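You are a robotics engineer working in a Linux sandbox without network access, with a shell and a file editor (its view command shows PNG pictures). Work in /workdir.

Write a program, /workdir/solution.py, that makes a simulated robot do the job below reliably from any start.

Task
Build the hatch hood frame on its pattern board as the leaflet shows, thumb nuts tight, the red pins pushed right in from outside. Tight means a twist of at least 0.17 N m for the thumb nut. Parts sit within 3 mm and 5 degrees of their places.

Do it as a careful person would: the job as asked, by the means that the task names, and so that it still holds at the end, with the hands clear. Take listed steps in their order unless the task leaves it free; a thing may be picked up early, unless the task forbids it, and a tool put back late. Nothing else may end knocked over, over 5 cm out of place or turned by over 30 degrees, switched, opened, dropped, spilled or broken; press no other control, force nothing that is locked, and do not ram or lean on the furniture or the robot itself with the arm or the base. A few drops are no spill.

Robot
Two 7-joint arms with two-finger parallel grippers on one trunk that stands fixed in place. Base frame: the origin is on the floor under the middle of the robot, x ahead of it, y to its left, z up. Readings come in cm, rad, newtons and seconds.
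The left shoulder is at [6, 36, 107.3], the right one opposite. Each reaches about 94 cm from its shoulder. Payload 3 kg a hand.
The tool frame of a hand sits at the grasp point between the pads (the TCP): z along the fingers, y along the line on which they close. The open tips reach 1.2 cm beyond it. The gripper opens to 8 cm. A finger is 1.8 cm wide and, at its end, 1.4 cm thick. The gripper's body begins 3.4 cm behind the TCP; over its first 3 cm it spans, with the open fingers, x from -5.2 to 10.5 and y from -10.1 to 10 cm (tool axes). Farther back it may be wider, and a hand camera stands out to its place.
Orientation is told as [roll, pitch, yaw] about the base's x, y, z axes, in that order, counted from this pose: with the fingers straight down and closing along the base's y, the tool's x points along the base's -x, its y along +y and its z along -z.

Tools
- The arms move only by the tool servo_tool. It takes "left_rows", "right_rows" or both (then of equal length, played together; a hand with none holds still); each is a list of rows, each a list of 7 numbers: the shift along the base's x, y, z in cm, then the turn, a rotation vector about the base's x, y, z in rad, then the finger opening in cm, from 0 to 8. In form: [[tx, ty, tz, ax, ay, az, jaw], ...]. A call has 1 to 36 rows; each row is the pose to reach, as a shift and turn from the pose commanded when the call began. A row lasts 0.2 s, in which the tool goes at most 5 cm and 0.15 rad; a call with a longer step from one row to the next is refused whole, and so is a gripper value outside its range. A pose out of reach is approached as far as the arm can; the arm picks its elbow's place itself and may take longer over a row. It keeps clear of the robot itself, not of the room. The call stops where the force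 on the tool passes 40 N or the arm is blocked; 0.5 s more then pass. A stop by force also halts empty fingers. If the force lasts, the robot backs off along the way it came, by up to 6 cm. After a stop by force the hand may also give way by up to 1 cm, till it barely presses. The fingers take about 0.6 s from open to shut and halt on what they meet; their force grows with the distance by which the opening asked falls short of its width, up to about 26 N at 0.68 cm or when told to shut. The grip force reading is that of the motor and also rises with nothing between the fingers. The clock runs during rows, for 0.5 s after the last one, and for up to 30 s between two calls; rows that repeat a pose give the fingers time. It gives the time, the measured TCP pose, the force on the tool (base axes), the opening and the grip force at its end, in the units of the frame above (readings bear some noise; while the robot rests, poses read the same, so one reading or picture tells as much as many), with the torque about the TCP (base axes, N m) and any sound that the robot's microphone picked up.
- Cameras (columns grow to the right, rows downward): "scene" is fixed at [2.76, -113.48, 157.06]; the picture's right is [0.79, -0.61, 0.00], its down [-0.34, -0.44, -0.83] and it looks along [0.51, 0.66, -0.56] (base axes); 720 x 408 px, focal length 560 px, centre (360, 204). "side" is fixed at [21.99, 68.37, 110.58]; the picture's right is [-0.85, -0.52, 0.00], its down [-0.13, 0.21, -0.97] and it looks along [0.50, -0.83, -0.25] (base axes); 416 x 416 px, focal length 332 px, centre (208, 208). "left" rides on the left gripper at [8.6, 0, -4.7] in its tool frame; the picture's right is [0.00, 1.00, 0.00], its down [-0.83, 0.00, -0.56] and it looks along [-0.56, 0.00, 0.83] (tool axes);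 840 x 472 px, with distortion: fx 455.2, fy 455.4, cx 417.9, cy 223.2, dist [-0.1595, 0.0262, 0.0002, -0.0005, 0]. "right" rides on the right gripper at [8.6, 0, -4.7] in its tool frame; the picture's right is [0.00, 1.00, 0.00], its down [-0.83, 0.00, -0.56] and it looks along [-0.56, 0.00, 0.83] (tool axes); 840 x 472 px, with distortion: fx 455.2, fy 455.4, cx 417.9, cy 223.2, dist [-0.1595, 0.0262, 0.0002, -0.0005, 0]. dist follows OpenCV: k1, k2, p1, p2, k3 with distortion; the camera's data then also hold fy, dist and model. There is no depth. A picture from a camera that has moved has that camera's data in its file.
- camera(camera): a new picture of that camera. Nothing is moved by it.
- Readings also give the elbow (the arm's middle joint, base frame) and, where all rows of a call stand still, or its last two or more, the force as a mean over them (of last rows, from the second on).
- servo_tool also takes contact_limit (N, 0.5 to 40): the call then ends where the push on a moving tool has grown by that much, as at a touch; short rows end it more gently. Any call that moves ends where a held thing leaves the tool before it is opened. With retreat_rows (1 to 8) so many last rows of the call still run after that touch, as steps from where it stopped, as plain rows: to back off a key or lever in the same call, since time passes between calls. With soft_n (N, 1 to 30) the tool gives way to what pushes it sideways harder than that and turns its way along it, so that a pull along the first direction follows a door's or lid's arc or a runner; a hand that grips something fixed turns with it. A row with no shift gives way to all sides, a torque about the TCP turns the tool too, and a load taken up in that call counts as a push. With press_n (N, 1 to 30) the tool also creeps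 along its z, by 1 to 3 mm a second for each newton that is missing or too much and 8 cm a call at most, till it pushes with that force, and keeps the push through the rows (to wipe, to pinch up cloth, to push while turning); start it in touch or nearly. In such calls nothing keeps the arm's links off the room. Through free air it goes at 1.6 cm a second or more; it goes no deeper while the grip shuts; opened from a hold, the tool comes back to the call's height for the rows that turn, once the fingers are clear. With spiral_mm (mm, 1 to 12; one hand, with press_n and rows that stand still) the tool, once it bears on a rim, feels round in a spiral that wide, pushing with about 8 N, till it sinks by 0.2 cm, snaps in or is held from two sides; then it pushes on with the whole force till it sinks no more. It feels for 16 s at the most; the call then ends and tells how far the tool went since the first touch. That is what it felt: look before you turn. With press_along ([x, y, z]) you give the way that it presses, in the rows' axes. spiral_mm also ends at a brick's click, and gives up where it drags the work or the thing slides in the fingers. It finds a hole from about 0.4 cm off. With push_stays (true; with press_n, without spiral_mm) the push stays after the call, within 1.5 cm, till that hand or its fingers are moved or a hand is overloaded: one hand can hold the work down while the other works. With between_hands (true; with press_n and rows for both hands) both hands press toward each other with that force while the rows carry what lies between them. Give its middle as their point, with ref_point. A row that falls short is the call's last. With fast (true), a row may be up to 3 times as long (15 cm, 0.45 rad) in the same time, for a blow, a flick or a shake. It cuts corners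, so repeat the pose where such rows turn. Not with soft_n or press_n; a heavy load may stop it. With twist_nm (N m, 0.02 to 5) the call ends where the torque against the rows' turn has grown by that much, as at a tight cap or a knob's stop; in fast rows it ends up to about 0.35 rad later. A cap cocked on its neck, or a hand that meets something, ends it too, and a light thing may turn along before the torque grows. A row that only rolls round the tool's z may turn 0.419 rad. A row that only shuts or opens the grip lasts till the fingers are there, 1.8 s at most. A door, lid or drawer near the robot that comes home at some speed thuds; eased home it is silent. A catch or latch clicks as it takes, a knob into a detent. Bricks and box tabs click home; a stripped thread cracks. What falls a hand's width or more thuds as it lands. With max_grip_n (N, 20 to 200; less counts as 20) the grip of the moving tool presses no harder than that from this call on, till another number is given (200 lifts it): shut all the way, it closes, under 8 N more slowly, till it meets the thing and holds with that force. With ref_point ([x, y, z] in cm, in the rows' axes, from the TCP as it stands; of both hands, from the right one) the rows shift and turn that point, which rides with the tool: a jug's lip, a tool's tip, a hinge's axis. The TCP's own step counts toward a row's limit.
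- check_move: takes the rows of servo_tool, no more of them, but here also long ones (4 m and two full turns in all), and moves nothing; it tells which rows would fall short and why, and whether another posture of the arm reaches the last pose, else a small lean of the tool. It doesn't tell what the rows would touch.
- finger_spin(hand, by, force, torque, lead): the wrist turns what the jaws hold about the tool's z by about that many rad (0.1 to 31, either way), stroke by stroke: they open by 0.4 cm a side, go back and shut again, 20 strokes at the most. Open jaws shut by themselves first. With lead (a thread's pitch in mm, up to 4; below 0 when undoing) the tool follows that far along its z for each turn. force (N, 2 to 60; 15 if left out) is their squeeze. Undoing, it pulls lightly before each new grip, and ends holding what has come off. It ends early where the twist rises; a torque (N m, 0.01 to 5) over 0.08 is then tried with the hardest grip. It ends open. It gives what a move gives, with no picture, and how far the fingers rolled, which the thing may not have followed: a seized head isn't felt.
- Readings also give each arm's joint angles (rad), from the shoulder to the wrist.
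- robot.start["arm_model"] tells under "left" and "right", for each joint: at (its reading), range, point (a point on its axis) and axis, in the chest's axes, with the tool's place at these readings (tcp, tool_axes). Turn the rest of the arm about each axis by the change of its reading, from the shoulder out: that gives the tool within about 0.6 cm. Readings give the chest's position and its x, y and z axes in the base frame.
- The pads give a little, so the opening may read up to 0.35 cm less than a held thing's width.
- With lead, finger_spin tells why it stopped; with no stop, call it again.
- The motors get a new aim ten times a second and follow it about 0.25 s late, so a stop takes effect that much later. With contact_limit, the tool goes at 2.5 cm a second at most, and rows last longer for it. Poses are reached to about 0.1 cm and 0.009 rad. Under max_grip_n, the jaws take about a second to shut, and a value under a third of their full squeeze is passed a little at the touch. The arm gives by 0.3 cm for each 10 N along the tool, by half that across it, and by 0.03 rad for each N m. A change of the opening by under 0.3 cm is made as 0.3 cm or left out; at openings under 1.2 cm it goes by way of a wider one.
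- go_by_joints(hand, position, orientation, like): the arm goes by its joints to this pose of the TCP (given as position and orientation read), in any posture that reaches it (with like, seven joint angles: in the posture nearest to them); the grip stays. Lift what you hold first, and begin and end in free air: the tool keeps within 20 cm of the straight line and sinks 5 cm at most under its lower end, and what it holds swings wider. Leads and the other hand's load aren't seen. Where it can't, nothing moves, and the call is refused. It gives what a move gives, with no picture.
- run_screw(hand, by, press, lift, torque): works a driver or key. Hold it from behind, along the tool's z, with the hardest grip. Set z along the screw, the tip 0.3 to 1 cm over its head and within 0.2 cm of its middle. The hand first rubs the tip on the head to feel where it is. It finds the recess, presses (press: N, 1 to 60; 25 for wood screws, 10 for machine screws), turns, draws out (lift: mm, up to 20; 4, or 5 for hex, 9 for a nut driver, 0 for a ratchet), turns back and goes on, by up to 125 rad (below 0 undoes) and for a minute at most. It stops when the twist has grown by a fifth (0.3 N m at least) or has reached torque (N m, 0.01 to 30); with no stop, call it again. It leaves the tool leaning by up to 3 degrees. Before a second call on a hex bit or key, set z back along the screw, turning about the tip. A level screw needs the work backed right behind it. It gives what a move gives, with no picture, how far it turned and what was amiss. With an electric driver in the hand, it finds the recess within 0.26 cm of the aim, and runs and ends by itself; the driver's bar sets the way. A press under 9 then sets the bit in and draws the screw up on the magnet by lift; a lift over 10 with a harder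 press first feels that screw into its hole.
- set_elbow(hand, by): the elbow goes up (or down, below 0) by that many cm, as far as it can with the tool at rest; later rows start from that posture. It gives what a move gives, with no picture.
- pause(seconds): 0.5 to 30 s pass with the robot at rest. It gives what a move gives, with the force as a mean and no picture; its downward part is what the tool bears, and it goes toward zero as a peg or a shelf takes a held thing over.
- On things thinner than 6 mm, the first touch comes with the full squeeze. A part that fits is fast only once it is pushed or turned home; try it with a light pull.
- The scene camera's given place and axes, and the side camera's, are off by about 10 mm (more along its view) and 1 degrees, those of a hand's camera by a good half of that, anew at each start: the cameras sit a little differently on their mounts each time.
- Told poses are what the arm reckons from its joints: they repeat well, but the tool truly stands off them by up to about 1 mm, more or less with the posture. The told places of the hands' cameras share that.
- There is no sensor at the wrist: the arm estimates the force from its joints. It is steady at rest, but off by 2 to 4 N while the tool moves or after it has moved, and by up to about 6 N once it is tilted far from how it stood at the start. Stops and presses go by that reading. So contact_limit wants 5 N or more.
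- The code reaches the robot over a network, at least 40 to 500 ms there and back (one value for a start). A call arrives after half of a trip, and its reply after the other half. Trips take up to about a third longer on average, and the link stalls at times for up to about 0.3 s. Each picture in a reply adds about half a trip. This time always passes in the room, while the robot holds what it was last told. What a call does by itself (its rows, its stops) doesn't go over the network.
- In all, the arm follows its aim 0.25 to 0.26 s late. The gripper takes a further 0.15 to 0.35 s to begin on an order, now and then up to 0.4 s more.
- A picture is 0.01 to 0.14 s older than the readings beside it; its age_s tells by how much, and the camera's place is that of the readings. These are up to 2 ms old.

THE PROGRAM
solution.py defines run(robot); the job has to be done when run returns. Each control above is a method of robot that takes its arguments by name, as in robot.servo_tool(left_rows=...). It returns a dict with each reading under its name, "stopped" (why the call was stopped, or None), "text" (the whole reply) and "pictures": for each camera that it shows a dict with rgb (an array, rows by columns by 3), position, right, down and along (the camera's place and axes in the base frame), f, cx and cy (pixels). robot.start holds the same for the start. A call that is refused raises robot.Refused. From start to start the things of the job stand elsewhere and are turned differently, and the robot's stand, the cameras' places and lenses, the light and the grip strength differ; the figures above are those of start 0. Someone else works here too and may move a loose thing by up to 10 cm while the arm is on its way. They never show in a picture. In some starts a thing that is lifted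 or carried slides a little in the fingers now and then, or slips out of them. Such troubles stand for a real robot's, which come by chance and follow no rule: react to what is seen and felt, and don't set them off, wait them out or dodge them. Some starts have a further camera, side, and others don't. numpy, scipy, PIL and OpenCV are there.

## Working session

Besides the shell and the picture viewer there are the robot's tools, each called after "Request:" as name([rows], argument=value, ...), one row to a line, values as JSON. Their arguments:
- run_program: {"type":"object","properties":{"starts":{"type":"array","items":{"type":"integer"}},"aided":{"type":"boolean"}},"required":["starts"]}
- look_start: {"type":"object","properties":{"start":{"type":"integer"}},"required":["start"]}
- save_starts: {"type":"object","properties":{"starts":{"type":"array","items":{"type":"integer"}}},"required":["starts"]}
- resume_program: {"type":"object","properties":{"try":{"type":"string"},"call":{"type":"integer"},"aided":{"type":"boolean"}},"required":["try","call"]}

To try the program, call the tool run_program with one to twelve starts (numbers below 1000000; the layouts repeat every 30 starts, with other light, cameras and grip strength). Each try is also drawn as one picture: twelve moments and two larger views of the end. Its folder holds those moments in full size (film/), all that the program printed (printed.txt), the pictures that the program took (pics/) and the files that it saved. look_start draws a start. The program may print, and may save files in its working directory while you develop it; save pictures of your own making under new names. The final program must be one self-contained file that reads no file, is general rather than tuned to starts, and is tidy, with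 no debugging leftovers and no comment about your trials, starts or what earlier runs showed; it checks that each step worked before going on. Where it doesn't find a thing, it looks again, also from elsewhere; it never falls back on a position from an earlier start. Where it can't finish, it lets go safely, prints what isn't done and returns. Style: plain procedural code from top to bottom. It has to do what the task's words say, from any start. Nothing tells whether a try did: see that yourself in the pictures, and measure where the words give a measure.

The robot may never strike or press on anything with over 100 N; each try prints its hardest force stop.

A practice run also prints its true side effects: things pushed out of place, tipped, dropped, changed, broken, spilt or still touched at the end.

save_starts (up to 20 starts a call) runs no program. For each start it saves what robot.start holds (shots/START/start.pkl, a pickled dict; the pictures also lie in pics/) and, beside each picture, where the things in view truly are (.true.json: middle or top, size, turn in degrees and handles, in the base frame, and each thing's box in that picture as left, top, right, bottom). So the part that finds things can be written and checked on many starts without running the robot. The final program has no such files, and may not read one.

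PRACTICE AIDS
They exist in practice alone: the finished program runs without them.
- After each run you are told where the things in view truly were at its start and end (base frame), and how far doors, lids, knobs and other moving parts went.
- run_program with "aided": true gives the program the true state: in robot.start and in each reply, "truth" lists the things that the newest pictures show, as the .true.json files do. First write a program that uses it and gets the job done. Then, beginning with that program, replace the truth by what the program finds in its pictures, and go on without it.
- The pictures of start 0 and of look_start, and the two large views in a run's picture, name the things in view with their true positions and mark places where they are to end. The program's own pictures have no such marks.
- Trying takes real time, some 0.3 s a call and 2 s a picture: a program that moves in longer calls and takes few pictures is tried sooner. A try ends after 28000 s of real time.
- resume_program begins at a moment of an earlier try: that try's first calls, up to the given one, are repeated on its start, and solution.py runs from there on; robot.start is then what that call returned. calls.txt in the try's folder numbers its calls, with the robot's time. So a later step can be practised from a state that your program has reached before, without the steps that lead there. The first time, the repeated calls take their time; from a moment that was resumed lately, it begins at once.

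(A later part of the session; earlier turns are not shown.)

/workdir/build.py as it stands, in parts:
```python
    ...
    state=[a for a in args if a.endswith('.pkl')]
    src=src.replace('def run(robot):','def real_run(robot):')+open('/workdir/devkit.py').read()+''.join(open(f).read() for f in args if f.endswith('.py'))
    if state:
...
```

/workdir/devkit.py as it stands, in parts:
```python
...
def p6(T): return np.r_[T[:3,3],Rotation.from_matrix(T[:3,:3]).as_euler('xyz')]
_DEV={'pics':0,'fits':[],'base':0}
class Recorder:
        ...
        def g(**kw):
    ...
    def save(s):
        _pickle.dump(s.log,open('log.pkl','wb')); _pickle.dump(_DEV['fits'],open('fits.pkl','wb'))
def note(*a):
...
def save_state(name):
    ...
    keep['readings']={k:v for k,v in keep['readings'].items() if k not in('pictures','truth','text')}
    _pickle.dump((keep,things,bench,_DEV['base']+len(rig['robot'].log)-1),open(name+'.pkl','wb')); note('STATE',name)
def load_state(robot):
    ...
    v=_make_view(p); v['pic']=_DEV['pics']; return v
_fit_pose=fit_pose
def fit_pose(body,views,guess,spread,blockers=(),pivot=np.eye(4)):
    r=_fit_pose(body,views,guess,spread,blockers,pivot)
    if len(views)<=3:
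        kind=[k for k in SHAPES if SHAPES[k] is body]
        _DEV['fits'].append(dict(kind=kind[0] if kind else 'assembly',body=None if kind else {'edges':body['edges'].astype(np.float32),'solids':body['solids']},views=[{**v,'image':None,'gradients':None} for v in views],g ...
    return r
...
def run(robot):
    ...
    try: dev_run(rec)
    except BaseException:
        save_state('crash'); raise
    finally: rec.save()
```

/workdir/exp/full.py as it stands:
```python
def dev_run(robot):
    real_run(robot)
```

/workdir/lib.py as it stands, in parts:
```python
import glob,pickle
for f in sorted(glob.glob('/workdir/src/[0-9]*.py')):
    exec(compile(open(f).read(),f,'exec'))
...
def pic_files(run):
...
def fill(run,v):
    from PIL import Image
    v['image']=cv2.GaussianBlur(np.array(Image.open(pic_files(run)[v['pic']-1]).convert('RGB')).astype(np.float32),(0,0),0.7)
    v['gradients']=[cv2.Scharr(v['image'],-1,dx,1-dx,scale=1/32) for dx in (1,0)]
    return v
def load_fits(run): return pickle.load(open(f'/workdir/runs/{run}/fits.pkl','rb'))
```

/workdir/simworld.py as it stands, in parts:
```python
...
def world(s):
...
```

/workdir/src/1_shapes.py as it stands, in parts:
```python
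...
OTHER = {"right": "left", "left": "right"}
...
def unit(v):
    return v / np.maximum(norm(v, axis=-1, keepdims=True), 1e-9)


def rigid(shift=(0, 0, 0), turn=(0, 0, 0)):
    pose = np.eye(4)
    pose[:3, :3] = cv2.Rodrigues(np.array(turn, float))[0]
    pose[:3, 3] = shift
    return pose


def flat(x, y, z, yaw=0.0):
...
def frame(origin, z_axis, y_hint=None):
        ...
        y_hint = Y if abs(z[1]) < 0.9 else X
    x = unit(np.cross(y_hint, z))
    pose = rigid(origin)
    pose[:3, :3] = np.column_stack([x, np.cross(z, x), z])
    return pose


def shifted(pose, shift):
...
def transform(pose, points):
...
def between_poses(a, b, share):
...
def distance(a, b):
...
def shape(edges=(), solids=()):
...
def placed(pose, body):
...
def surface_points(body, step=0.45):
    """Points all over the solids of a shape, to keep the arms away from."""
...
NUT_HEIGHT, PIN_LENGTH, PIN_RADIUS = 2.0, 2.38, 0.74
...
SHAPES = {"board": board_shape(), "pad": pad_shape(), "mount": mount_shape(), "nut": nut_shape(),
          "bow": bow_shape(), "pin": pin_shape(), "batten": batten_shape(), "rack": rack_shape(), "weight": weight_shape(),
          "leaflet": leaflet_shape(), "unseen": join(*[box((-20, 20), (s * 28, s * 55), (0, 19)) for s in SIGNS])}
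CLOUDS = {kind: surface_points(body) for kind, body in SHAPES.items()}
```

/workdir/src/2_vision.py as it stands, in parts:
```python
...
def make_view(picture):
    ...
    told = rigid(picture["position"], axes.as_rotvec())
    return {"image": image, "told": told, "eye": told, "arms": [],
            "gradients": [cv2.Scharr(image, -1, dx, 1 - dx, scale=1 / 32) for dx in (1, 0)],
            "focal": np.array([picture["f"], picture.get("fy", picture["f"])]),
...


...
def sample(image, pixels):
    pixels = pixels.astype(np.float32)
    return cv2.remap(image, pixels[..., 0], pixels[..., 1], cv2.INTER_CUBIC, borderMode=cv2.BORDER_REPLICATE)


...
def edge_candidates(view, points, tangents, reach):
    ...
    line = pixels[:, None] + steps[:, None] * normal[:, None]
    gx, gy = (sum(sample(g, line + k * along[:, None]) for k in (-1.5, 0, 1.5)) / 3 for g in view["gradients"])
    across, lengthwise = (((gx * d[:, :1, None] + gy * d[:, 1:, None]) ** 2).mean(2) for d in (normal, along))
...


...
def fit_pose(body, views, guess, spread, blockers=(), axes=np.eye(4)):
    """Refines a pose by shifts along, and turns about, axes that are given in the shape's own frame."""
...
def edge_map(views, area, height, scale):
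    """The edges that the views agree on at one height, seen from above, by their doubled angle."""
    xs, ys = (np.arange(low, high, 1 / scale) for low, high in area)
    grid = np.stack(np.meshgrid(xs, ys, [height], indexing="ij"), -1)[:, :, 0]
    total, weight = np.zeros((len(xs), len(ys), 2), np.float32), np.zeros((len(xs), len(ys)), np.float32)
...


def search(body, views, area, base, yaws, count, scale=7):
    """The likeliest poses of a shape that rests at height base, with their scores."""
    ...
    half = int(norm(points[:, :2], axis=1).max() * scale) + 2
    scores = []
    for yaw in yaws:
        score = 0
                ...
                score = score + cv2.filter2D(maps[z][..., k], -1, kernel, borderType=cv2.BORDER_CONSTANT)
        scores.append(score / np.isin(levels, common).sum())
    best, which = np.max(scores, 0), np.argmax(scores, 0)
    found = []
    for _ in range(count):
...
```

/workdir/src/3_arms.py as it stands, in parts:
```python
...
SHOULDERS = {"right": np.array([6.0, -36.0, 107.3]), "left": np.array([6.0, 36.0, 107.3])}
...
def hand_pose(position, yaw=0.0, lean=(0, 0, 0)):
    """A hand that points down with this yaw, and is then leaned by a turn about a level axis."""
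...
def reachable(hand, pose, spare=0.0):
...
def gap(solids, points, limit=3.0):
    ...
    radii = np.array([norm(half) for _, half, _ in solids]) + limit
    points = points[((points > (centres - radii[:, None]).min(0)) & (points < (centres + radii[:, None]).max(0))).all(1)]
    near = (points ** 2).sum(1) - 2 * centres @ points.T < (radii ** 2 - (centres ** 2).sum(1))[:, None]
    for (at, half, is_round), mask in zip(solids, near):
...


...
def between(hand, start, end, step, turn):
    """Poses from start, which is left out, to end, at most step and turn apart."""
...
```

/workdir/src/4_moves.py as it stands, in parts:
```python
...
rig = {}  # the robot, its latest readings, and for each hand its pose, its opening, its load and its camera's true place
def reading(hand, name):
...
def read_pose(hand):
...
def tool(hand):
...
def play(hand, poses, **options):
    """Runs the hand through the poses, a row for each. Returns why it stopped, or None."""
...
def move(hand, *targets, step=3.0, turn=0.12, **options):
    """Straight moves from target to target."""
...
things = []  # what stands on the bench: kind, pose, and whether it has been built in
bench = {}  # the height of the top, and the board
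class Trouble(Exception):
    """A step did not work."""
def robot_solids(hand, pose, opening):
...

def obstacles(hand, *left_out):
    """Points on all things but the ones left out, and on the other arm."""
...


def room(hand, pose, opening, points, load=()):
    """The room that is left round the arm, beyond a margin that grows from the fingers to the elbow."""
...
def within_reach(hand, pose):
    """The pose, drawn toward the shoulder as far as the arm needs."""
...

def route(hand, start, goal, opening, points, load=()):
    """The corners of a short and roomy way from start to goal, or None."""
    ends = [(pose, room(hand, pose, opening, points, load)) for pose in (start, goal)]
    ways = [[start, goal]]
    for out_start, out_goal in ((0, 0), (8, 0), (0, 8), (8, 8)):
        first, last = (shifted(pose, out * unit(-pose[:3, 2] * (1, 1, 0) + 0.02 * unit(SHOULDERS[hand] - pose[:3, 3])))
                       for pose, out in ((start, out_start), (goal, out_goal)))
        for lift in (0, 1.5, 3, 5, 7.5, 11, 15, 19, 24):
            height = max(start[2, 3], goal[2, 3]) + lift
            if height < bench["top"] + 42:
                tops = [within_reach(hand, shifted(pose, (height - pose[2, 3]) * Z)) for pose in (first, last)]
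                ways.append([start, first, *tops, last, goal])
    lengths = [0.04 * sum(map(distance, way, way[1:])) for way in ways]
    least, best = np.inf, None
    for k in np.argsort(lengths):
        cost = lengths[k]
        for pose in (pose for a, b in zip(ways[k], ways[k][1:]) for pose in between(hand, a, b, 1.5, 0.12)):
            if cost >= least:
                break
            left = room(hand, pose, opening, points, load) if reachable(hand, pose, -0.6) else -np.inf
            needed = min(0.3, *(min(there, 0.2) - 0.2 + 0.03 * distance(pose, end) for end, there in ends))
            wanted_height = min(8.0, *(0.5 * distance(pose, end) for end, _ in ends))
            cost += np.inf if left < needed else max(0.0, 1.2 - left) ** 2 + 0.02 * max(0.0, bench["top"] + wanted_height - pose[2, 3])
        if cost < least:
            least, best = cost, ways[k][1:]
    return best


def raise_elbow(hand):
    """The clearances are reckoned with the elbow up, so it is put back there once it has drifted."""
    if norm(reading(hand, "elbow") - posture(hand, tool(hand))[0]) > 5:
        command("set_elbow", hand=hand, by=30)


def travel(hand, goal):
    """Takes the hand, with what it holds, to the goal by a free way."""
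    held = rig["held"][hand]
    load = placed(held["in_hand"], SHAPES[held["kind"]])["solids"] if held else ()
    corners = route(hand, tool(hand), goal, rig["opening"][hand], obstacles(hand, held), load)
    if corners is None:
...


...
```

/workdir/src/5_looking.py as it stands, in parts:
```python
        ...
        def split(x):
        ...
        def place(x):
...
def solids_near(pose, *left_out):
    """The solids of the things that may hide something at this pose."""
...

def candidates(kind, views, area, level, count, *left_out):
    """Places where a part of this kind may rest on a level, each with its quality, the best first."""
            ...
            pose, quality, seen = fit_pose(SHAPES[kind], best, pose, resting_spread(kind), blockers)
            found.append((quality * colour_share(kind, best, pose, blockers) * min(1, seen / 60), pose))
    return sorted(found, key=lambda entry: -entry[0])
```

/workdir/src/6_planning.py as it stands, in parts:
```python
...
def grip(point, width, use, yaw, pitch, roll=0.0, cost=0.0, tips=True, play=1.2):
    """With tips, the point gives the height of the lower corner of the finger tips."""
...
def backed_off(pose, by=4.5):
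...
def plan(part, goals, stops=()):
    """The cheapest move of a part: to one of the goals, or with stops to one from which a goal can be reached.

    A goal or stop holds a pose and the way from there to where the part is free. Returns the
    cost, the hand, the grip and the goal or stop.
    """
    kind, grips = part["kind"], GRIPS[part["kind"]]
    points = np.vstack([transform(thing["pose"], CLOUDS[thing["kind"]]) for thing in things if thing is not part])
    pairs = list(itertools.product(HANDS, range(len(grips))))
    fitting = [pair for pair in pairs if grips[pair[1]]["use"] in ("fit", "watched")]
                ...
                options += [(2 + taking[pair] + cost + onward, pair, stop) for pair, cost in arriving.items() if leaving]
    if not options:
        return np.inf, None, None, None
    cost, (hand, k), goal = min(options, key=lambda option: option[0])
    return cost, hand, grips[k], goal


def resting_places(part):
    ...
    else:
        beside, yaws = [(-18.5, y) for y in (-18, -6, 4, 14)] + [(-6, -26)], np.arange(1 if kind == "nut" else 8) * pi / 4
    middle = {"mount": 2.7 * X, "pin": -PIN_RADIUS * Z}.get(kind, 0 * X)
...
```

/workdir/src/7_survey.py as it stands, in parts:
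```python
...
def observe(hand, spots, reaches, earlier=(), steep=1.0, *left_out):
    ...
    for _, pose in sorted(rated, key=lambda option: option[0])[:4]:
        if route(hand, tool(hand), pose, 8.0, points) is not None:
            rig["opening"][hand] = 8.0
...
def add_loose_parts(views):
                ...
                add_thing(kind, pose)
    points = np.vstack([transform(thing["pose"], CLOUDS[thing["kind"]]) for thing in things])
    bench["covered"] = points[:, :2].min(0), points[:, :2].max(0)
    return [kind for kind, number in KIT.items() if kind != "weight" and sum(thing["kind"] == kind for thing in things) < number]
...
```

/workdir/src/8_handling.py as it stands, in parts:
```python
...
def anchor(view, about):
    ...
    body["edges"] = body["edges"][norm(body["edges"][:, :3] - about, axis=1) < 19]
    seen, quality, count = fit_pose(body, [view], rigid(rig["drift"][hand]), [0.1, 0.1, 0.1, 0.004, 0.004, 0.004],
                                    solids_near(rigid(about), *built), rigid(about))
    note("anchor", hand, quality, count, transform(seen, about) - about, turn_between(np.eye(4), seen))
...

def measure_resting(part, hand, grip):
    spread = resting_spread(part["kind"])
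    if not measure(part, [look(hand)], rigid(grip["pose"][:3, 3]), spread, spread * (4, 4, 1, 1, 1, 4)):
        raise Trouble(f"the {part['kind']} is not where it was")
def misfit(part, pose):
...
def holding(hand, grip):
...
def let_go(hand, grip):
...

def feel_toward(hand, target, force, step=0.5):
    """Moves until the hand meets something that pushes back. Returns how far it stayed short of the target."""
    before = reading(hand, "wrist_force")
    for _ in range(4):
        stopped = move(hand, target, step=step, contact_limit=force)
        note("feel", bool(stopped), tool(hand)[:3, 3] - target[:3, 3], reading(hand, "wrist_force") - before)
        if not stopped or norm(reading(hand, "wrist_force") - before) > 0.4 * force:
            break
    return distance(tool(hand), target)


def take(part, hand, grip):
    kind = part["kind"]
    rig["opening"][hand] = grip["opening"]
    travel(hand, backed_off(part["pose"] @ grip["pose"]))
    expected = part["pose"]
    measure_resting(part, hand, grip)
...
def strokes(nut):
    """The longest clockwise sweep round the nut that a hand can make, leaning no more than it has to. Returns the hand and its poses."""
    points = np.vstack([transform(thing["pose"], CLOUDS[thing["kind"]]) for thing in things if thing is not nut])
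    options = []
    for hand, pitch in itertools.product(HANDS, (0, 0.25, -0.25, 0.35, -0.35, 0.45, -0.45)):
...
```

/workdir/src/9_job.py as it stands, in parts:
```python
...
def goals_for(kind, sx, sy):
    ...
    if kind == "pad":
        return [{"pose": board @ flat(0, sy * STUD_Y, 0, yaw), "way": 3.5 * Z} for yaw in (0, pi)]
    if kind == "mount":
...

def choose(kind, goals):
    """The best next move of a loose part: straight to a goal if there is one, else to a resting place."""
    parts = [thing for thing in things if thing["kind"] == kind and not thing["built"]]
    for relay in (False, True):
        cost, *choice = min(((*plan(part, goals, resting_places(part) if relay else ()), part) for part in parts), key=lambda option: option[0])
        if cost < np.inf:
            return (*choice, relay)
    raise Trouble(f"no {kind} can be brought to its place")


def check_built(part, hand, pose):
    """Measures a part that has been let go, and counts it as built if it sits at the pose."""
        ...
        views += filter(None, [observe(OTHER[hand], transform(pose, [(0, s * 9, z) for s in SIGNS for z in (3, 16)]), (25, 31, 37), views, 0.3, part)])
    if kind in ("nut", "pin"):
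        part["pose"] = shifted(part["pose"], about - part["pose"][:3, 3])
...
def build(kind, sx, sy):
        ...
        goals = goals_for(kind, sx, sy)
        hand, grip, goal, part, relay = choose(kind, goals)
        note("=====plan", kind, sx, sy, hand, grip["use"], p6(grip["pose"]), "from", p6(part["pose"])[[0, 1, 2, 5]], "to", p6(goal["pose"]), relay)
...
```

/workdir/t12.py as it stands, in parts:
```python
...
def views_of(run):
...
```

```bash
cd /workdir && cat > ed.py <<'E'
def sub(f,a,b,n=1):
    f='/workdir/'+f; s=open(f).read(); assert a in s,(f,a); open(f,'w').write(s.replace(a,b,n))
def fn(f,name,new):
    """replace a top-level def"""
    import re
    f='/workdir/'+f; s=open(f).read(); m=re.search(r'(?ms)^def %s\(.*?(?=^\S|\Z)'%name,s.replace('\n\n\n','\n\n\n')); assert m,name
    old=m.group(0); tail=old[len(old.rstrip('\n')):]
    open(f,'w').write(s[:m.start()]+new.strip('\n')+tail+s[m.end():])
E
python - <<'E'
from ed import *
# memory
sub('src/2_vision.py','''    return {"image": image, "told": told, "eye": told, "arms": [],
            "gradients": [cv2.Scharr(image, -1, dx, 1 - dx, scale=1 / 32) for dx in (1, 0)],''','''    return {"image": np.rint(image).astype(np.uint8), "told": told, "eye": told, "arms": [],
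            "gradients": [cv2.Scharr(image, -1, dx, 1 - dx).astype(np.int16) for dx in (1, 0)],''')
sub('src/2_vision.py','borderMode=cv2.BORDER_REPLICATE)','borderMode=cv2.BORDER_REPLICATE).astype(np.float32)')
sub('src/2_vision.py','for k in (-1.5, 0, 1.5)) / 3 for g','for k in (-1.5, 0, 1.5)) / 96 for g')
sub('src/2_vision.py','''    scores = []
    for yaw in yaws:''','''    best, which = -np.inf, 0
    for number, yaw in enumerate(yaws):''')
sub('src/2_vision.py','''        scores.append(score / np.isin(levels, common).sum())
    best, which = np.max(scores, 0), np.argmax(scores, 0)
''','''        score /= np.isin(levels, common).sum()
        best, which = np.maximum(best, score), np.where(score > best, number, which)
''')
sub('src/2_vision.py','''    xs, ys = (np.arange(low, high, 1 / scale) for low, high in area)
    grid = np.stack(np.meshgrid(xs, ys, [height], indexing="ij"), -1)[:, :, 0]''','''    xs, ys = (np.arange(low, high, 1 / scale) for low, high in area)
    grid = np.stack(np.meshgrid(xs, ys, [height], indexing="ij"), -1)[:, :, 0]''')
s=open('lib.py').read()
s=s.replace("""    v['image']=cv2.GaussianBlur(np.array(Image.open(pic_files(run)[v['pic']-1]).convert('RGB')).astype(np.float32),(0,0),0.7)
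    v['gradients']=[cv2.Scharr(v['image'],-1,dx,1-dx,scale=1/32) for dx in (1,0)]""","""    im=cv2.GaussianBlur(np.array(Image.open(pic_files(run)[v['pic']-1]).convert('RGB')).astype(np.float32),(0,0),0.7)
    v['image']=np.rint(im).astype(np.uint8); v['gradients']=[cv2.Scharr(im,-1,dx,1-dx).astype(np.int16) for dx in (1,0)]""")
s=s.replace("def load_fits(run): return pickle.load(open(f'/workdir/runs/{run}/fits.pkl','rb'))","""def load_fits(run):
    F=[]
    with open(f'/workdir/runs/{run}/fits.pkl','rb') as f:
        while True:
            try: x=pickle.load(f)
            except EOFError: return F
            F+=x if isinstance(x,list) else [x]""")
open('lib.py','w').write(s)
sub('devkit.py',"_DEV['fits'].append(dict(","_keep(dict(")
sub('devkit.py',"_fit_pose=fit_pose\n","_fit_pose=fit_pose\ndef _keep(x):\n    with open('fits.pkl','ab') as f: _pickle.dump(x,f)\n")
sub('devkit.py',"; _pickle.dump(_DEV['fits'],open('fits.pkl','wb'))","")
sub('devkit.py',"""    except BaseException:
        save_state('crash'); raise
    finally: rec.save()""","""    except Exception as e:
        import traceback; note('CRASH',traceback.format_exc()); print('CRASH',repr(e)[:150]); save_state('crash')
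    finally:
        import resource; rec.save(); note('cpu',_time.process_time(),'MB',resource.getrusage(resource.RUSAGE_SELF).ru_maxrss//1024)""")
sub('devkit.py',"    _pickle.dump((keep,things","    rig['robot'].save(); _pickle.dump((keep,things")
# routes
fn('src/4_moves.py','route','''
def route(hand, start, goal, opening, points, load=()):
    """The corners of a short and roomy way from start to goal, or None."""
    ends = [(pose, room(hand, pose, opening, points, load)) for pose in (start, goal)]

    def cost_of(way, limit):
        cost = 0.04 * sum(map(distance, way, way[1:]))
        for pose in (pose for a, b in zip(way, way[1:]) for pose in between(hand, a, b, 1.5, 0.12)):
            if cost >= limit:
                return np.inf
            left = room(hand, pose, opening, points, load) if reachable(hand, pose, -0.6) else -np.inf
            needed = min(0.3, *(min(there, 0.2) - 0.2 + 0.03 * distance(pose, end) for end, there in ends))
            wanted_height = min(8.0, *(0.5 * distance(pose, end) for end, _ in ends))
            cost += np.inf if left < needed else max(0.0, 1.2 - left) ** 2 + 0.02 * max(0.0, bench["top"] + wanted_height - pose[2, 3])
        return cost

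    def exits(pose):
        ways = [(pose, out, shifted(out, 9 * Z)) for out in [shifted(pose, 7 * side) for side in (0 * X, -X, X, -Y, Y)]]
        return [way[1] for way in sorted(ways, key=lambda way: cost_of([*way[:2], within_reach(hand, way[2])], np.inf))[:2]] + [pose]

    ways = [[start, goal]]
    for first, last, lift in itertools.product(exits(start), exits(goal), (0, 1.5, 3, 5, 7.5, 11, 15, 19, 24)):
        height = max(start[2, 3], goal[2, 3]) + lift
        if height < bench["top"] + 42:
            tops = [within_reach(hand, shifted(pose, (height - pose[2, 3]) * Z)) for pose in (first, last)]
            ways.append([start, first, *tops, last, goal])
    least, best = np.inf, None
    for way in sorted(ways, key=lambda way: sum(map(distance, way, way[1:]))):
        cost = cost_of(way, least)
        if cost < least:
            least, best = cost, way[1:]
    return best
''')
sub('src/4_moves.py','''        ways = [(pose, out, shifted(out, 9 * Z)) for out in [shifted(pose, 7 * side) for side in (0 * X, -X, X, -Y, Y)]]
        return [way[1] for way in sorted(ways, key=lambda way: cost_of([*way[:2], within_reach(hand, way[2])], np.inf))[:2]] + [pose]
''','''        sideways = [shifted(pose, 7 * side) for side in (-X, X, -Y, Y)]
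        return [pose, *sorted(sideways, key=lambda out: cost_of([pose, out, within_reach(hand, shifted(out, 12 * Z))], np.inf))[:2]]
''')
sub('src/4_moves.py','''    load = placed(held["in_hand"], SHAPES[held["kind"]])["solids"] if held else ()''','''    load = placed(held["in_hand"], SHAPES[held["kind"]])["solids"] if held else ()''')
# planning
sub('src/6_planning.py','''    """The cheapest move of a part: to one of the goals, or with stops to one from which a goal can be reached.

    A goal or stop holds a pose and the way from there to where the part is free. Returns the
    cost, the hand, the grip and the goal or stop.
    """''','''    """The possible moves of a part: to one of the goals, or with stops to one from which a goal can be reached.

    A goal or stop holds a pose and the way from there to where the part is free. A move holds
    the cost, the part, the hand, the grip and the goal or stop.
    """''')
sub('src/6_planning.py','''    if not options:
        return np.inf, None, None, None
    cost, (hand, k), goal = min(options, key=lambda option: option[0])
    return cost, hand, grips[k], goal
''','''    return [(cost, part, hand, grips[k], goal) for cost, (hand, k), goal in options]


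def has_way(part, hand, grip, goal):
    """Whether the hand can get to the part, and on from there to the goal."""
    start, load = part["pose"] @ grip["pose"], placed(inv(grip["pose"]), SHAPES[part["kind"]])["solids"]
    if route(hand, parking_pose(hand), backed_off(start), grip["opening"], clouds()) is None:
        return False
    end = within_reach(hand, shifted(goal["pose"] @ grip["pose"], goal["way"] + 1.5 * Z))
    return grip["use"] == "drag" or route(hand, shifted(start, 2.3 * Z), end, 0.0, clouds(part), load) is not None
''')
sub('src/6_planning.py','''    points = np.vstack([transform(thing["pose"], CLOUDS[thing["kind"]]) for thing in things if thing is not part])
''','''    points = clouds(part)
''')
sub('src/8_handling.py','''    points = np.vstack([transform(thing["pose"], CLOUDS[thing["kind"]]) for thing in things if thing is not nut])
''','''    points = clouds(nut)
''')
sub('src/7_survey.py','''    points = np.vstack([transform(thing["pose"], CLOUDS[thing["kind"]]) for thing in things])
    bench["covered"] = points[:, :2].min(0), points[:, :2].max(0)''','''    bench["covered"] = clouds()[:, :2].min(0), clouds()[:, :2].max(0)''')
fn('src/4_moves.py','obstacles','''
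def clouds(left_out=None):
    """Points on all things but one."""
    return np.vstack([transform(thing["pose"], CLOUDS[thing["kind"]]) for thing in things if thing is not left_out])


def obstacles(hand, left_out=None):
    """Points on the things and on the other arm."""
    other = OTHER[hand]
    return np.vstack([clouds(left_out), surface_points(shape(solids=robot_solids(other, tool(other), rig["opening"][other])), 2.0)])
''')
fn('src/4_moves.py','park','''
def parking_pose(hand):
    return hand_pose((42, 1.15 * SHOULDERS[hand][1], bench["top"] + 33))


def park(hand):
    if distance(tool(hand), parking_pose(hand)) > 1:
        travel(hand, parking_pose(hand))
''')
sub('src/4_moves.py','''    corners = route(hand, tool(hand), goal, rig["opening"][hand], obstacles(hand, held), load)''','''    corners = route(hand, tool(hand), goal, float(reading(hand, "finger_gap")) if held else rig["opening"][hand], obstacles(hand, held), load)''')
sub('src/6_planning.py','end, 0.0, clouds(part), load)','end, grip["width"], clouds(part), load)')
sub('src/6_planning.py','''[(-18.5, y) for y in (-18, -6, 4, 14)] + [(-6, -26)]''','''[(-18.5, y) for y in (-18, -6, 4, 14, 23)] + [(-6, -26), (-14, -40)]''')
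fn('src/9_job.py','choose','''
def choose(kind, goals):
    """The best next move of a loose part: straight to a goal if there is one, else to a resting place."""
    parts = [thing for thing in things if thing["kind"] == kind and not thing["built"]]
    for relay in (False, True):
        moves = [option for part in parts for option in plan(part, goals, resting_places(part) if relay else ())]
        for _, *choice in sorted(moves, key=lambda option: option[0])[:25]:
            if has_way(*choice):
                return (*choice, relay)
    raise Trouble(f"no {kind} can be brought to its place")
''')
sub('src/9_job.py','hand, grip, goal, part, relay = choose','part, hand, grip, goal, relay = choose')
sub('src/9_job.py','''                measure_resting(part, hand, grip)
''','''                measure_resting(part, hand, grip)
                part["pose"] = rested(kind, part["pose"])
''')
sub('src/5_looking.py','''def candidates(''','''def rested(kind, pose):
    """The pose, set exactly on the bench or the board if it is nearly there."""
    bottom = pose[2, 3] - PIN_RADIUS * (kind == "pin")
    drop = min((level - bottom for level in (bench["top"], bench["board"][2, 3])), key=abs)
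    return shifted(pose, drop * Z) if abs(drop) < 0.35 else pose


def candidates(''')
sub('src/5_looking.py','min(1, seen / 60), pose))','min(1, seen / 60), rested(kind, pose)))')
# handling
fn('src/8_handling.py','feel_toward','''
def feel_toward(hand, target, force, step=0.5):
    """Moves until the hand meets something that pushes back, and eases off. Returns how far it stayed short of the target."""
    start, length, reached = tool(hand), max(distance(tool(hand), target), 0.01), 0.0
    while True:
        stopped = move(hand, target, step=step, contact_limit=force)
        before, reached = reached, (read_pose(hand) - start)[:3, 3] @ unit((target - start)[:3, 3])
        there = between_poses(start, target, reached / length)
        rig["pose"][hand] = there if stopped else target
        note("feel", bool(stopped), length - reached, reading(hand, "wrist_force"))
        if not stopped or reached < before + 0.1:
            break
    if not stopped and length - reached > 0.2:
        move(hand, there)
    return length - reached
''')
fn('src/8_handling.py','fit_in','''
def push_home(hand, kind, inward, depth, searching):
    """Pushes the held part in by this depth, feeling round for the hole if asked to. Returns how much of it is left."""
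    start = tool(hand)
    left = feel_toward(hand, shifted(start, (depth + 0.15) * inward), 10, 0.4) - 0.15
    if left > 0.3 and searching:
        play(hand, [tool(hand)] * 3, press_n=10, spiral_mm=3, press_along=inward.tolist())
        rig["pose"][hand] = read_pose(hand)
        left = depth - (tool(hand) - start)[:3, 3] @ inward
        note("spiral", left, rig["readings"]["text"].split("\\n")[-2:])
    if kind == "pin" and left < 1.5:
        left = feel_toward(hand, shifted(tool(hand), (left + 1.0) * inward), 30, 0.2) - 1.0
    note("pushed", left)
    return left


def fit_in(part, hand, grip, goal):
    """Takes the held part to its goal, puts it in and lets go."""
    kind, way = part["kind"], goal["way"]
    hover = shifted(goal["pose"], way)
    if "aside" in goal:
        travel(hand, within_reach(hand, shifted(hover, goal["aside"]) @ inv(part["in_hand"])))
        measure_held(part, hand, grip, True)
    travel(hand, within_reach(hand, shifted(hover, 1.5 * Z) @ inv(part["in_hand"])))
    measure_held(part, hand, grip, True)
    for attempt in range(4):
        align(part, hand, grip, hover, way)
        start = tool(hand)
        if push_home(hand, kind, -unit(way), -misfit(part, goal["pose"])[0] @ unit(way), attempt > 0) < 0.3 and holding(hand, grip):
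            let_go(hand, grip)
            return
        move(hand, shifted(tool(hand), (start - tool(hand))[:3, 3] @ unit(way) * unit(way)), step=0.6)
        measure_held(part, hand, grip, False)
    raise Trouble(f"the {kind} did not go in")
''')
sub('src/9_job.py','"way": 3.5 * Z} for yaw','"way": 3.5 * Z, "aside": (0, -4.5 * sy, 1.5)} for yaw')
sub('src/8_handling.py','''    seen, quality, count = fit_pose(body, [view], rigid(rig["drift"][hand]), [0.1, 0.1, 0.1, 0.004, 0.004, 0.004],
                                    solids_near(rigid(about), *built), rigid(about))''','''    blockers = [(at, half + 0.4, is_round) for at, half, is_round in solids_near(rigid(about), *built)]
    seen, quality, count = fit_pose(body, [view], rigid(rig["drift"][hand]), [0.1, 0.1, 0.1, 0.004, 0.004, 0.004], blockers, rigid(about))''')
sub('src/8_handling.py','''    if kind in ("nut", "pin")''','''    if kind in ("nut", "pin")''') if 0 else None
E
cat > t8.py <<'E'
from simworld import *
import simworld
exec(open('src/9_job.py').read())
for s in map(int,sys.argv[2:]):
    np.random.seed(s); world(s); things[0]['built']=True; o=''; t=time.time(); last=None
    for kind,sx,sy in STEPS:
        goals=goals_for(kind,sx,sy)
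        if kind!=last and (sys.argv[1]=='all' or kind in sys.argv[1]): o+=' | '+kind
        last=kind
        parts=[p for p in things if p['kind']==kind and not p['built']]; part=parts[0]; goal=goals[len(goals)//2]
        if sys.argv[1]=='all' or kind in sys.argv[1]:
            for it in range(4):
                try: part,h,g,goal,relay=choose(kind,goals)
                except Trouble: o+=' FAIL%s'%p6(parts[0]['pose'])[[0,1,5]]; goal=goals[0]; break
                o+=' %s%s'%(h[0] if relay else h[0].upper(),{'fit':'','watched':'w','shift':'s','drag':'d'}[g['use']])
                if not relay: break
                part['pose']=goal['pose']@flat(*np.random.normal(size=2)*0.12,0,np.random.normal()*0.03)
        part.update(pose=shifted(goal['pose'],-0.8*Z*(kind=='nut')),built=True)
    print(s,o,'%.0fs'%(time.time()-t),flush=True)
E
export OMP_NUM_THREADS=1 OPENBLAS_NUM_THREADS=1; (timeout 570 python t8.py all 0 1 2 3 4 5 6 > tmp/a.txt 2>&1 &  timeout 570 python t8.py all 7 8 9 10 11 25 > tmp/b.txt 2>&1; wait); cat tmp/a.txt tmp/b.txt
```

```text
0  | pad R ld R | mount Rw R Rw rd R | nut R R R R | bow Rw Lw | pin rs L R rs R rs R | batten R R R 107s
1  | pad R ld R | mount r Lw R R Rw | nut L R L R | bow lw Rw Lw | pin rs L R rs R rs R | batten R R R 150s
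2  | pad R ld R | mount r Lw R R rs R | nut L R L R | bow lw Rw Lw | pin rs L R R rs R | batten R R R 151s
3  | pad R ld R | mount Rw R R R | nut R R R R | bow Rw Lw | pin rs L R R rs R | batten R R rd R 112s
7  | pad R ld R | mount r Lw R Rw Rw | nut L R L R | bow lw Rw Lw | pin rs L rs R rs R rs R | batten R R R 145s
8  | pad R ld R | mount Rw R R rs R | nut R R R R | bow Rw Lw | pin rs L R R rs R | batten R R rs R 109s
9  | pad R ld R | mount r Lw R Rw rd R | nut L R L R | bow lw Rw Lw | pin rs L rs R rs R rs R | batten R R rd R 169s
```

```bash
cd /workdir && export OMP_NUM_THREADS=1 OPENBLAS_NUM_THREADS=1; python -m cProfile -o tmp/p.out t8.py mount,bow,pin 1; python -c "
import pstats; pstats.Stats('tmp/p.out').sort_stats('cumtime').print_stats(32)" | grep -v '^$' | cut -c1-130 | tail -32
```

```text
1  | mount r Lw R R Rw | bow lw Rw Lw | pin rs L R rs R rs R 151s
    391/1    0.005    0.000  151.885  151.885 {built-in method builtins.exec}
        1    0.001    0.001  151.885  151.885 t8.py:1(<module>)
       15    0.006    0.000  151.336   10.089 <string>:41(choose)
    34234    0.188    0.000  132.046    0.004 /workdir/src/4_moves.py:85(room)
645520/234452    0.350    0.000  107.231    0.000 {built-in method builtins.min}
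   149022    0.229    0.000  107.097    0.001 /workdir/src/4_moves.py:91(<genexpr>)
   116106   45.550    0.000  105.759    0.001 /workdir/src/3_arms.py:58(gap)
       49    0.024    0.000   82.655    1.687 /workdir/src/6_planning.py:95(plan)
     1575    0.100    0.000   81.036    0.051 /workdir/src/6_planning.py:71(usable_grips)
    20431    0.176    0.000   80.854    0.004 /workdir/src/6_planning.py:58(strain)
       15    0.002    0.000   68.648    4.577 /workdir/src/6_planning.py:129(has_way)
       30    0.012    0.000   68.626    2.288 /workdir/src/4_moves.py:100(route)
     2133    0.234    0.000   67.470    0.032 /workdir/src/4_moves.py:104(cost_of)
  2608287   56.091    0.000   56.091    0.000 {method 'reduce' of 'numpy.ufunc' objects}
     1152    0.007    0.000   49.658    0.043 /workdir/src/6_planning.py:80(first_usable)
   116393    0.087    0.000   45.105    0.000 {method 'all' of 'numpy.ndarray' objects}
    34234    0.333    0.000   24.699    0.001 /workdir/src/4_moves.py:70(robot_solids)
   206566    1.060    0.000   22.641    0.000 /workdir/src/1_shapes.py:36(frame)
   103762    2.827    0.000   21.603    0.000 /workdir/src/3_arms.py:23(posture)
    34234    0.915    0.000   20.878    0.001 /workdir/src/3_arms.py:48(arm_solids)
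   102749    0.482    0.000   12.068    0.000 /workdir/src/1_shapes.py:132(rod_solid)
1572747/1456164    0.526    0.000   11.542    0.000 {built-in method builtins.sorted}
    53972    0.134    0.000   11.494    0.000 /workdir/src/3_arms.py:37(reachable)
       60    0.001    0.000   11.011    0.184 /workdir/src/4_moves.py:115(exits)
      240    0.001    0.000   11.007    0.046 /workdir/src/4_moves.py:117(<lambda>)
   769996    1.818    0.000    5.426    0.000 /workdir/src/1_shapes.py:21(unit)
   300839    0.143    0.000    4.974    0.000 {method 'max' of 'numpy.ndarray' objects}
```

```bash
cd /workdir && python - <<'E'
from ed import *
import glob
sub('src/1_shapes.py','''def rigid(''','''def cross(a, b):
    """As np.cross, but quicker."""
    a, b = np.asarray(a).T, np.asarray(b).T
    return np.array([a[1] * b[2] - a[2] * b[1], a[2] * b[0] - a[0] * b[2], a[0] * b[1] - a[1] * b[0]]).T


def rigid(''')
for f in glob.glob('src/[0-9]*.py'):
    s=open(f).read(); s=s.replace('np.cross(','cross('); open(f,'w').write(s)
sub('src/1_shapes.py','''    return v / np.maximum(norm(v, axis=-1, keepdims=True), 1e-9)''','''    return v / np.sqrt((v * v).sum(-1, keepdims=True) + 1e-18)''')
sub('src/1_shapes.py','''    pose = rigid(origin)
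    pose[:3, :3] = np.column_stack([x, cross(z, x), z])
    return pose''','''    pose = np.eye(4)
    pose[:3] = np.array([x, cross(z, x), z, origin]).T
    return pose''')
sub('src/3_arms.py','''    points = points[((points > (centres - radii[:, None]).min(0)) & (points < (centres + radii[:, None]).max(0))).all(1)]
''','''    if len(points):
        points = points[cv2.inRange(points[None], (centres - radii[:, None]).min(0), (centres + radii[:, None]).max(0))[0] > 0]
''')
sub('src/4_moves.py','''def route(hand, start, goal, opening, points, load=()):
    """The corners of a short and roomy way from start to goal, or None."""''','''def route(hand, start, goal, opening, points, load=(), fussy=True):
    """The corners of a free way from start to goal, or None. If fussy, it is the best one for length and room."""''')
sub('src/4_moves.py','''    def cost_of(way, limit):
        cost = 0.04 * sum(map(distance, way, way[1:]))
        for pose in (pose for a, b in zip(way, way[1:]) for pose in between(hand, a, b, 1.5, 0.12)):
            if cost >= limit:
                return np.inf
            left = room(hand, pose, opening, points, load) if reachable(hand, pose, -0.6) else -np.inf
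            needed = min(0.3, *(min(there, 0.2) - 0.2 + 0.03 * distance(pose, end) for end, there in ends))
            wanted_height = min(8.0, *(0.5 * distance(pose, end) for end, _ in ends))
            cost += np.inf if left < needed else max(0.0, 1.2 - left) ** 2 + 0.02 * max(0.0, bench["top"] + wanted_height - pose[2, 3])
        return cost
''','''    known = {}

    def tightness(pose):
        key = pose.round(3).tobytes()
        if key not in known:
            left = room(hand, pose, opening, points, load) if reachable(hand, pose, -0.6) else -np.inf
            needed = min(0.3, *(min(there, 0.2) - 0.2 + 0.03 * distance(pose, end) for end, there in ends))
            too_low = bench["top"] + min(8.0, *(0.5 * distance(pose, end) for end, _ in ends)) - pose[2, 3]
            known[key] = np.inf if left < needed else max(0.0, 1.2 - left) ** 2 + 0.02 * max(0.0, too_low)
        return known[key]

    def cost_of(way, limit):
        cost = 0.04 * sum(map(distance, way, way[1:]))
        for a, b in zip(way, way[1:]):
            for pose in between(hand, a, b, 1.5, 0.12) if cost < limit and not np.allclose(a, b) else ():
                cost += tightness(pose) if cost < limit else 0
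        return cost
''')
sub('src/4_moves.py','''        if cost < least:
            least, best = cost, way[1:]
''','''        if cost < least:
            least, best = cost - 0.2 if fussy else 0, way[1:]
''')
sub('src/4_moves.py','''for end, there in ends))
            too_low''','''for end, there in ends))
            too_low''')
sub('src/4_moves.py','''for pose in (start, goal)]

    known''','''for pose in (start, goal)]
    known''')
sub('src/6_planning.py','grip["opening"], clouds()) is None','grip["opening"], clouds(), fussy=False) is None')
sub('src/6_planning.py','clouds(part), load) is not None','clouds(part), load, fussy=False) is not None')
sub('src/7_survey.py','8.0, points) is not None:','8.0, points, fussy=False) is not None:')
E
export OMP_NUM_THREADS=1 OPENBLAS_NUM_THREADS=1; python -m cProfile -o tmp/p.out t8.py mount,bow,pin 1; python -c "
import pstats; pstats.Stats('tmp/p.out').sort_stats('tottime').print_stats(12)" | grep -v '^$' | cut -c1-130 | tail -12
```

```text
1  | mount r Lw R R Rw | bow lw Rw Lw | pin rs L R rs R rs R 42s
    76759   10.139    0.000   27.671    0.000 /workdir/src/3_arms.py:58(gap)
  1861516    9.574    0.000    9.574    0.000 {method 'reduce' of 'numpy.ufunc' objects}
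    76759    5.187    0.000    5.187    0.000 {inRange}
    78248    1.844    0.000    4.991    0.000 /workdir/src/3_arms.py:23(posture)
   566032    1.563    0.000    2.451    0.000 /workdir/src/1_shapes.py:21(unit)
   551174    1.019    0.000    1.039    0.000 /workdir/src/3_arms.py:76(<genexpr>)
   168434    0.772    0.000    2.456    0.000 /workdir/src/1_shapes.py:133(box_solid)
   240641    0.758    0.000    0.758    0.000 {Rodrigues}
   381117    0.751    0.000    1.003    0.000 /workdir/src/1_shapes.py:25(cross)
  1299464    0.725    0.000    0.725    0.000 {built-in method numpy.array}
```

```bash
cd /workdir && export OMP_NUM_THREADS=1 OPENBLAS_NUM_THREADS=1; cat > t17.py <<'E'
from t12 import *
import resource,time,sys
run=sys.argv[1]
load_state(run+'/s0'); old=list(things)
L=pickle.load(open(f'runs/{run}/log.pkl','rb'))
V=views_of(run)[:25]; things[:]=[t for t in things if t['kind'] in('board','leaflet','rack','bow')]
t=time.time(); print(add_loose_parts(V),time.time()-t,resource.getrusage(resource.RUSAGE_SELF).ru_maxrss//1024)
for t in things[5:]: print(t['kind'],p6(t['pose'])[[0,1,2,5]],round(min([distance(t['pose'],o['pose']) for o in old if o['kind']==t['kind']]+[99]),2),end='; ')
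E
python t17.py 009_start11; sed -i "s/note('cpu',/note('cpu',{k:v for k,v in __import__('os').environ.items() if 'THREADS' in k},cv2.getNumThreads(),/" devkit.py; python build.py exp/full.py
```

```text
[] 35.974799394607544 317
weight [101.178 -45.942  74.023   0.   ] 99; pad [72.935 18.357 74.023 -0.06 ] 0.16; pad [67.228  9.96  74.023  0.109] 0.15; batten [ 75.813 -31.806  74.023  -0.031] 0.04; batten [ 73.339 -38.739  74.023  -0.021] 0.04; batten [ 76.039 -42.799  74.023  -0.002] 0.05; mount [ 56.749 -56.424  74.023   1.801] 0.02; mount [ 64.915 -47.458  74.023  -1.126] 0.05; mount [ 76.056 -53.707  74.023   1.322] 0.01; mount [ 82.5   -48.913  74.023   0.102] 0.06; pin [ 58.728 -16.015  74.763  -1.547] 0.01; pin [ 57.19  -25.127  74.763  -1.901] 0.02; pin [ 56.751 -41.777  74.763   1.991] 0.05; pin [ 57.756 -33.148  74.763   1.458] 0.03; nut [60.025 -4.024 74.023  0.   ] 0.04; nut [54.78  -7.277 74.023  0.   ] 0.01; nut [57.034  1.492 74.023  0.   ] 0.02; nut [55.78  21.222 74.023  0.   ] 0.01; 1640 lines
```

```bash
cd /workdir && ls && wc -l src/* && ls runs | tail -30 && free -m && nproc
```

```text
ba0.py
build.py
calls.py
devkit.py
devlib.py
ed.py
exp
fit0.py
lib.py
mont.py
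pics
runs
shots
show.py
simworld.py
solution.py
src
start0
t1.py
t10.py
t11.py
t12.py
t13.py
t14.py
t15.py
t16.py
t17.py
t2.py
t3.py
t4.py
t5.py
t6.py
t7.py
t8.py
t9.py
tmp
truth.py
tune.py
vis0.py
  273 src/1_shapes.py
  231 src/2_vision.py
   95 src/3_arms.py
  164 src/4_moves.py
  127 src/5_looking.py
  155 src/6_planning.py
  169 src/7_survey.py
  232 src/8_handling.py
  130 src/9_job.py
 1576 total
003_start0
004_start0
005_start0
006_start0
007_start0
007_start11
007_start14
007_start2
008_start0
008_start11
009_start0
009_start11
010_start0
011_start0
012_start0
013_start0
014_start0
015_start0
015_start1
015_start2
015_start4
015_start5
015_start6
               total        used        free      shared  buff/cache   available
Mem:            3984         352        3566          13         285        3631
Swap:              0           0           0
2
```

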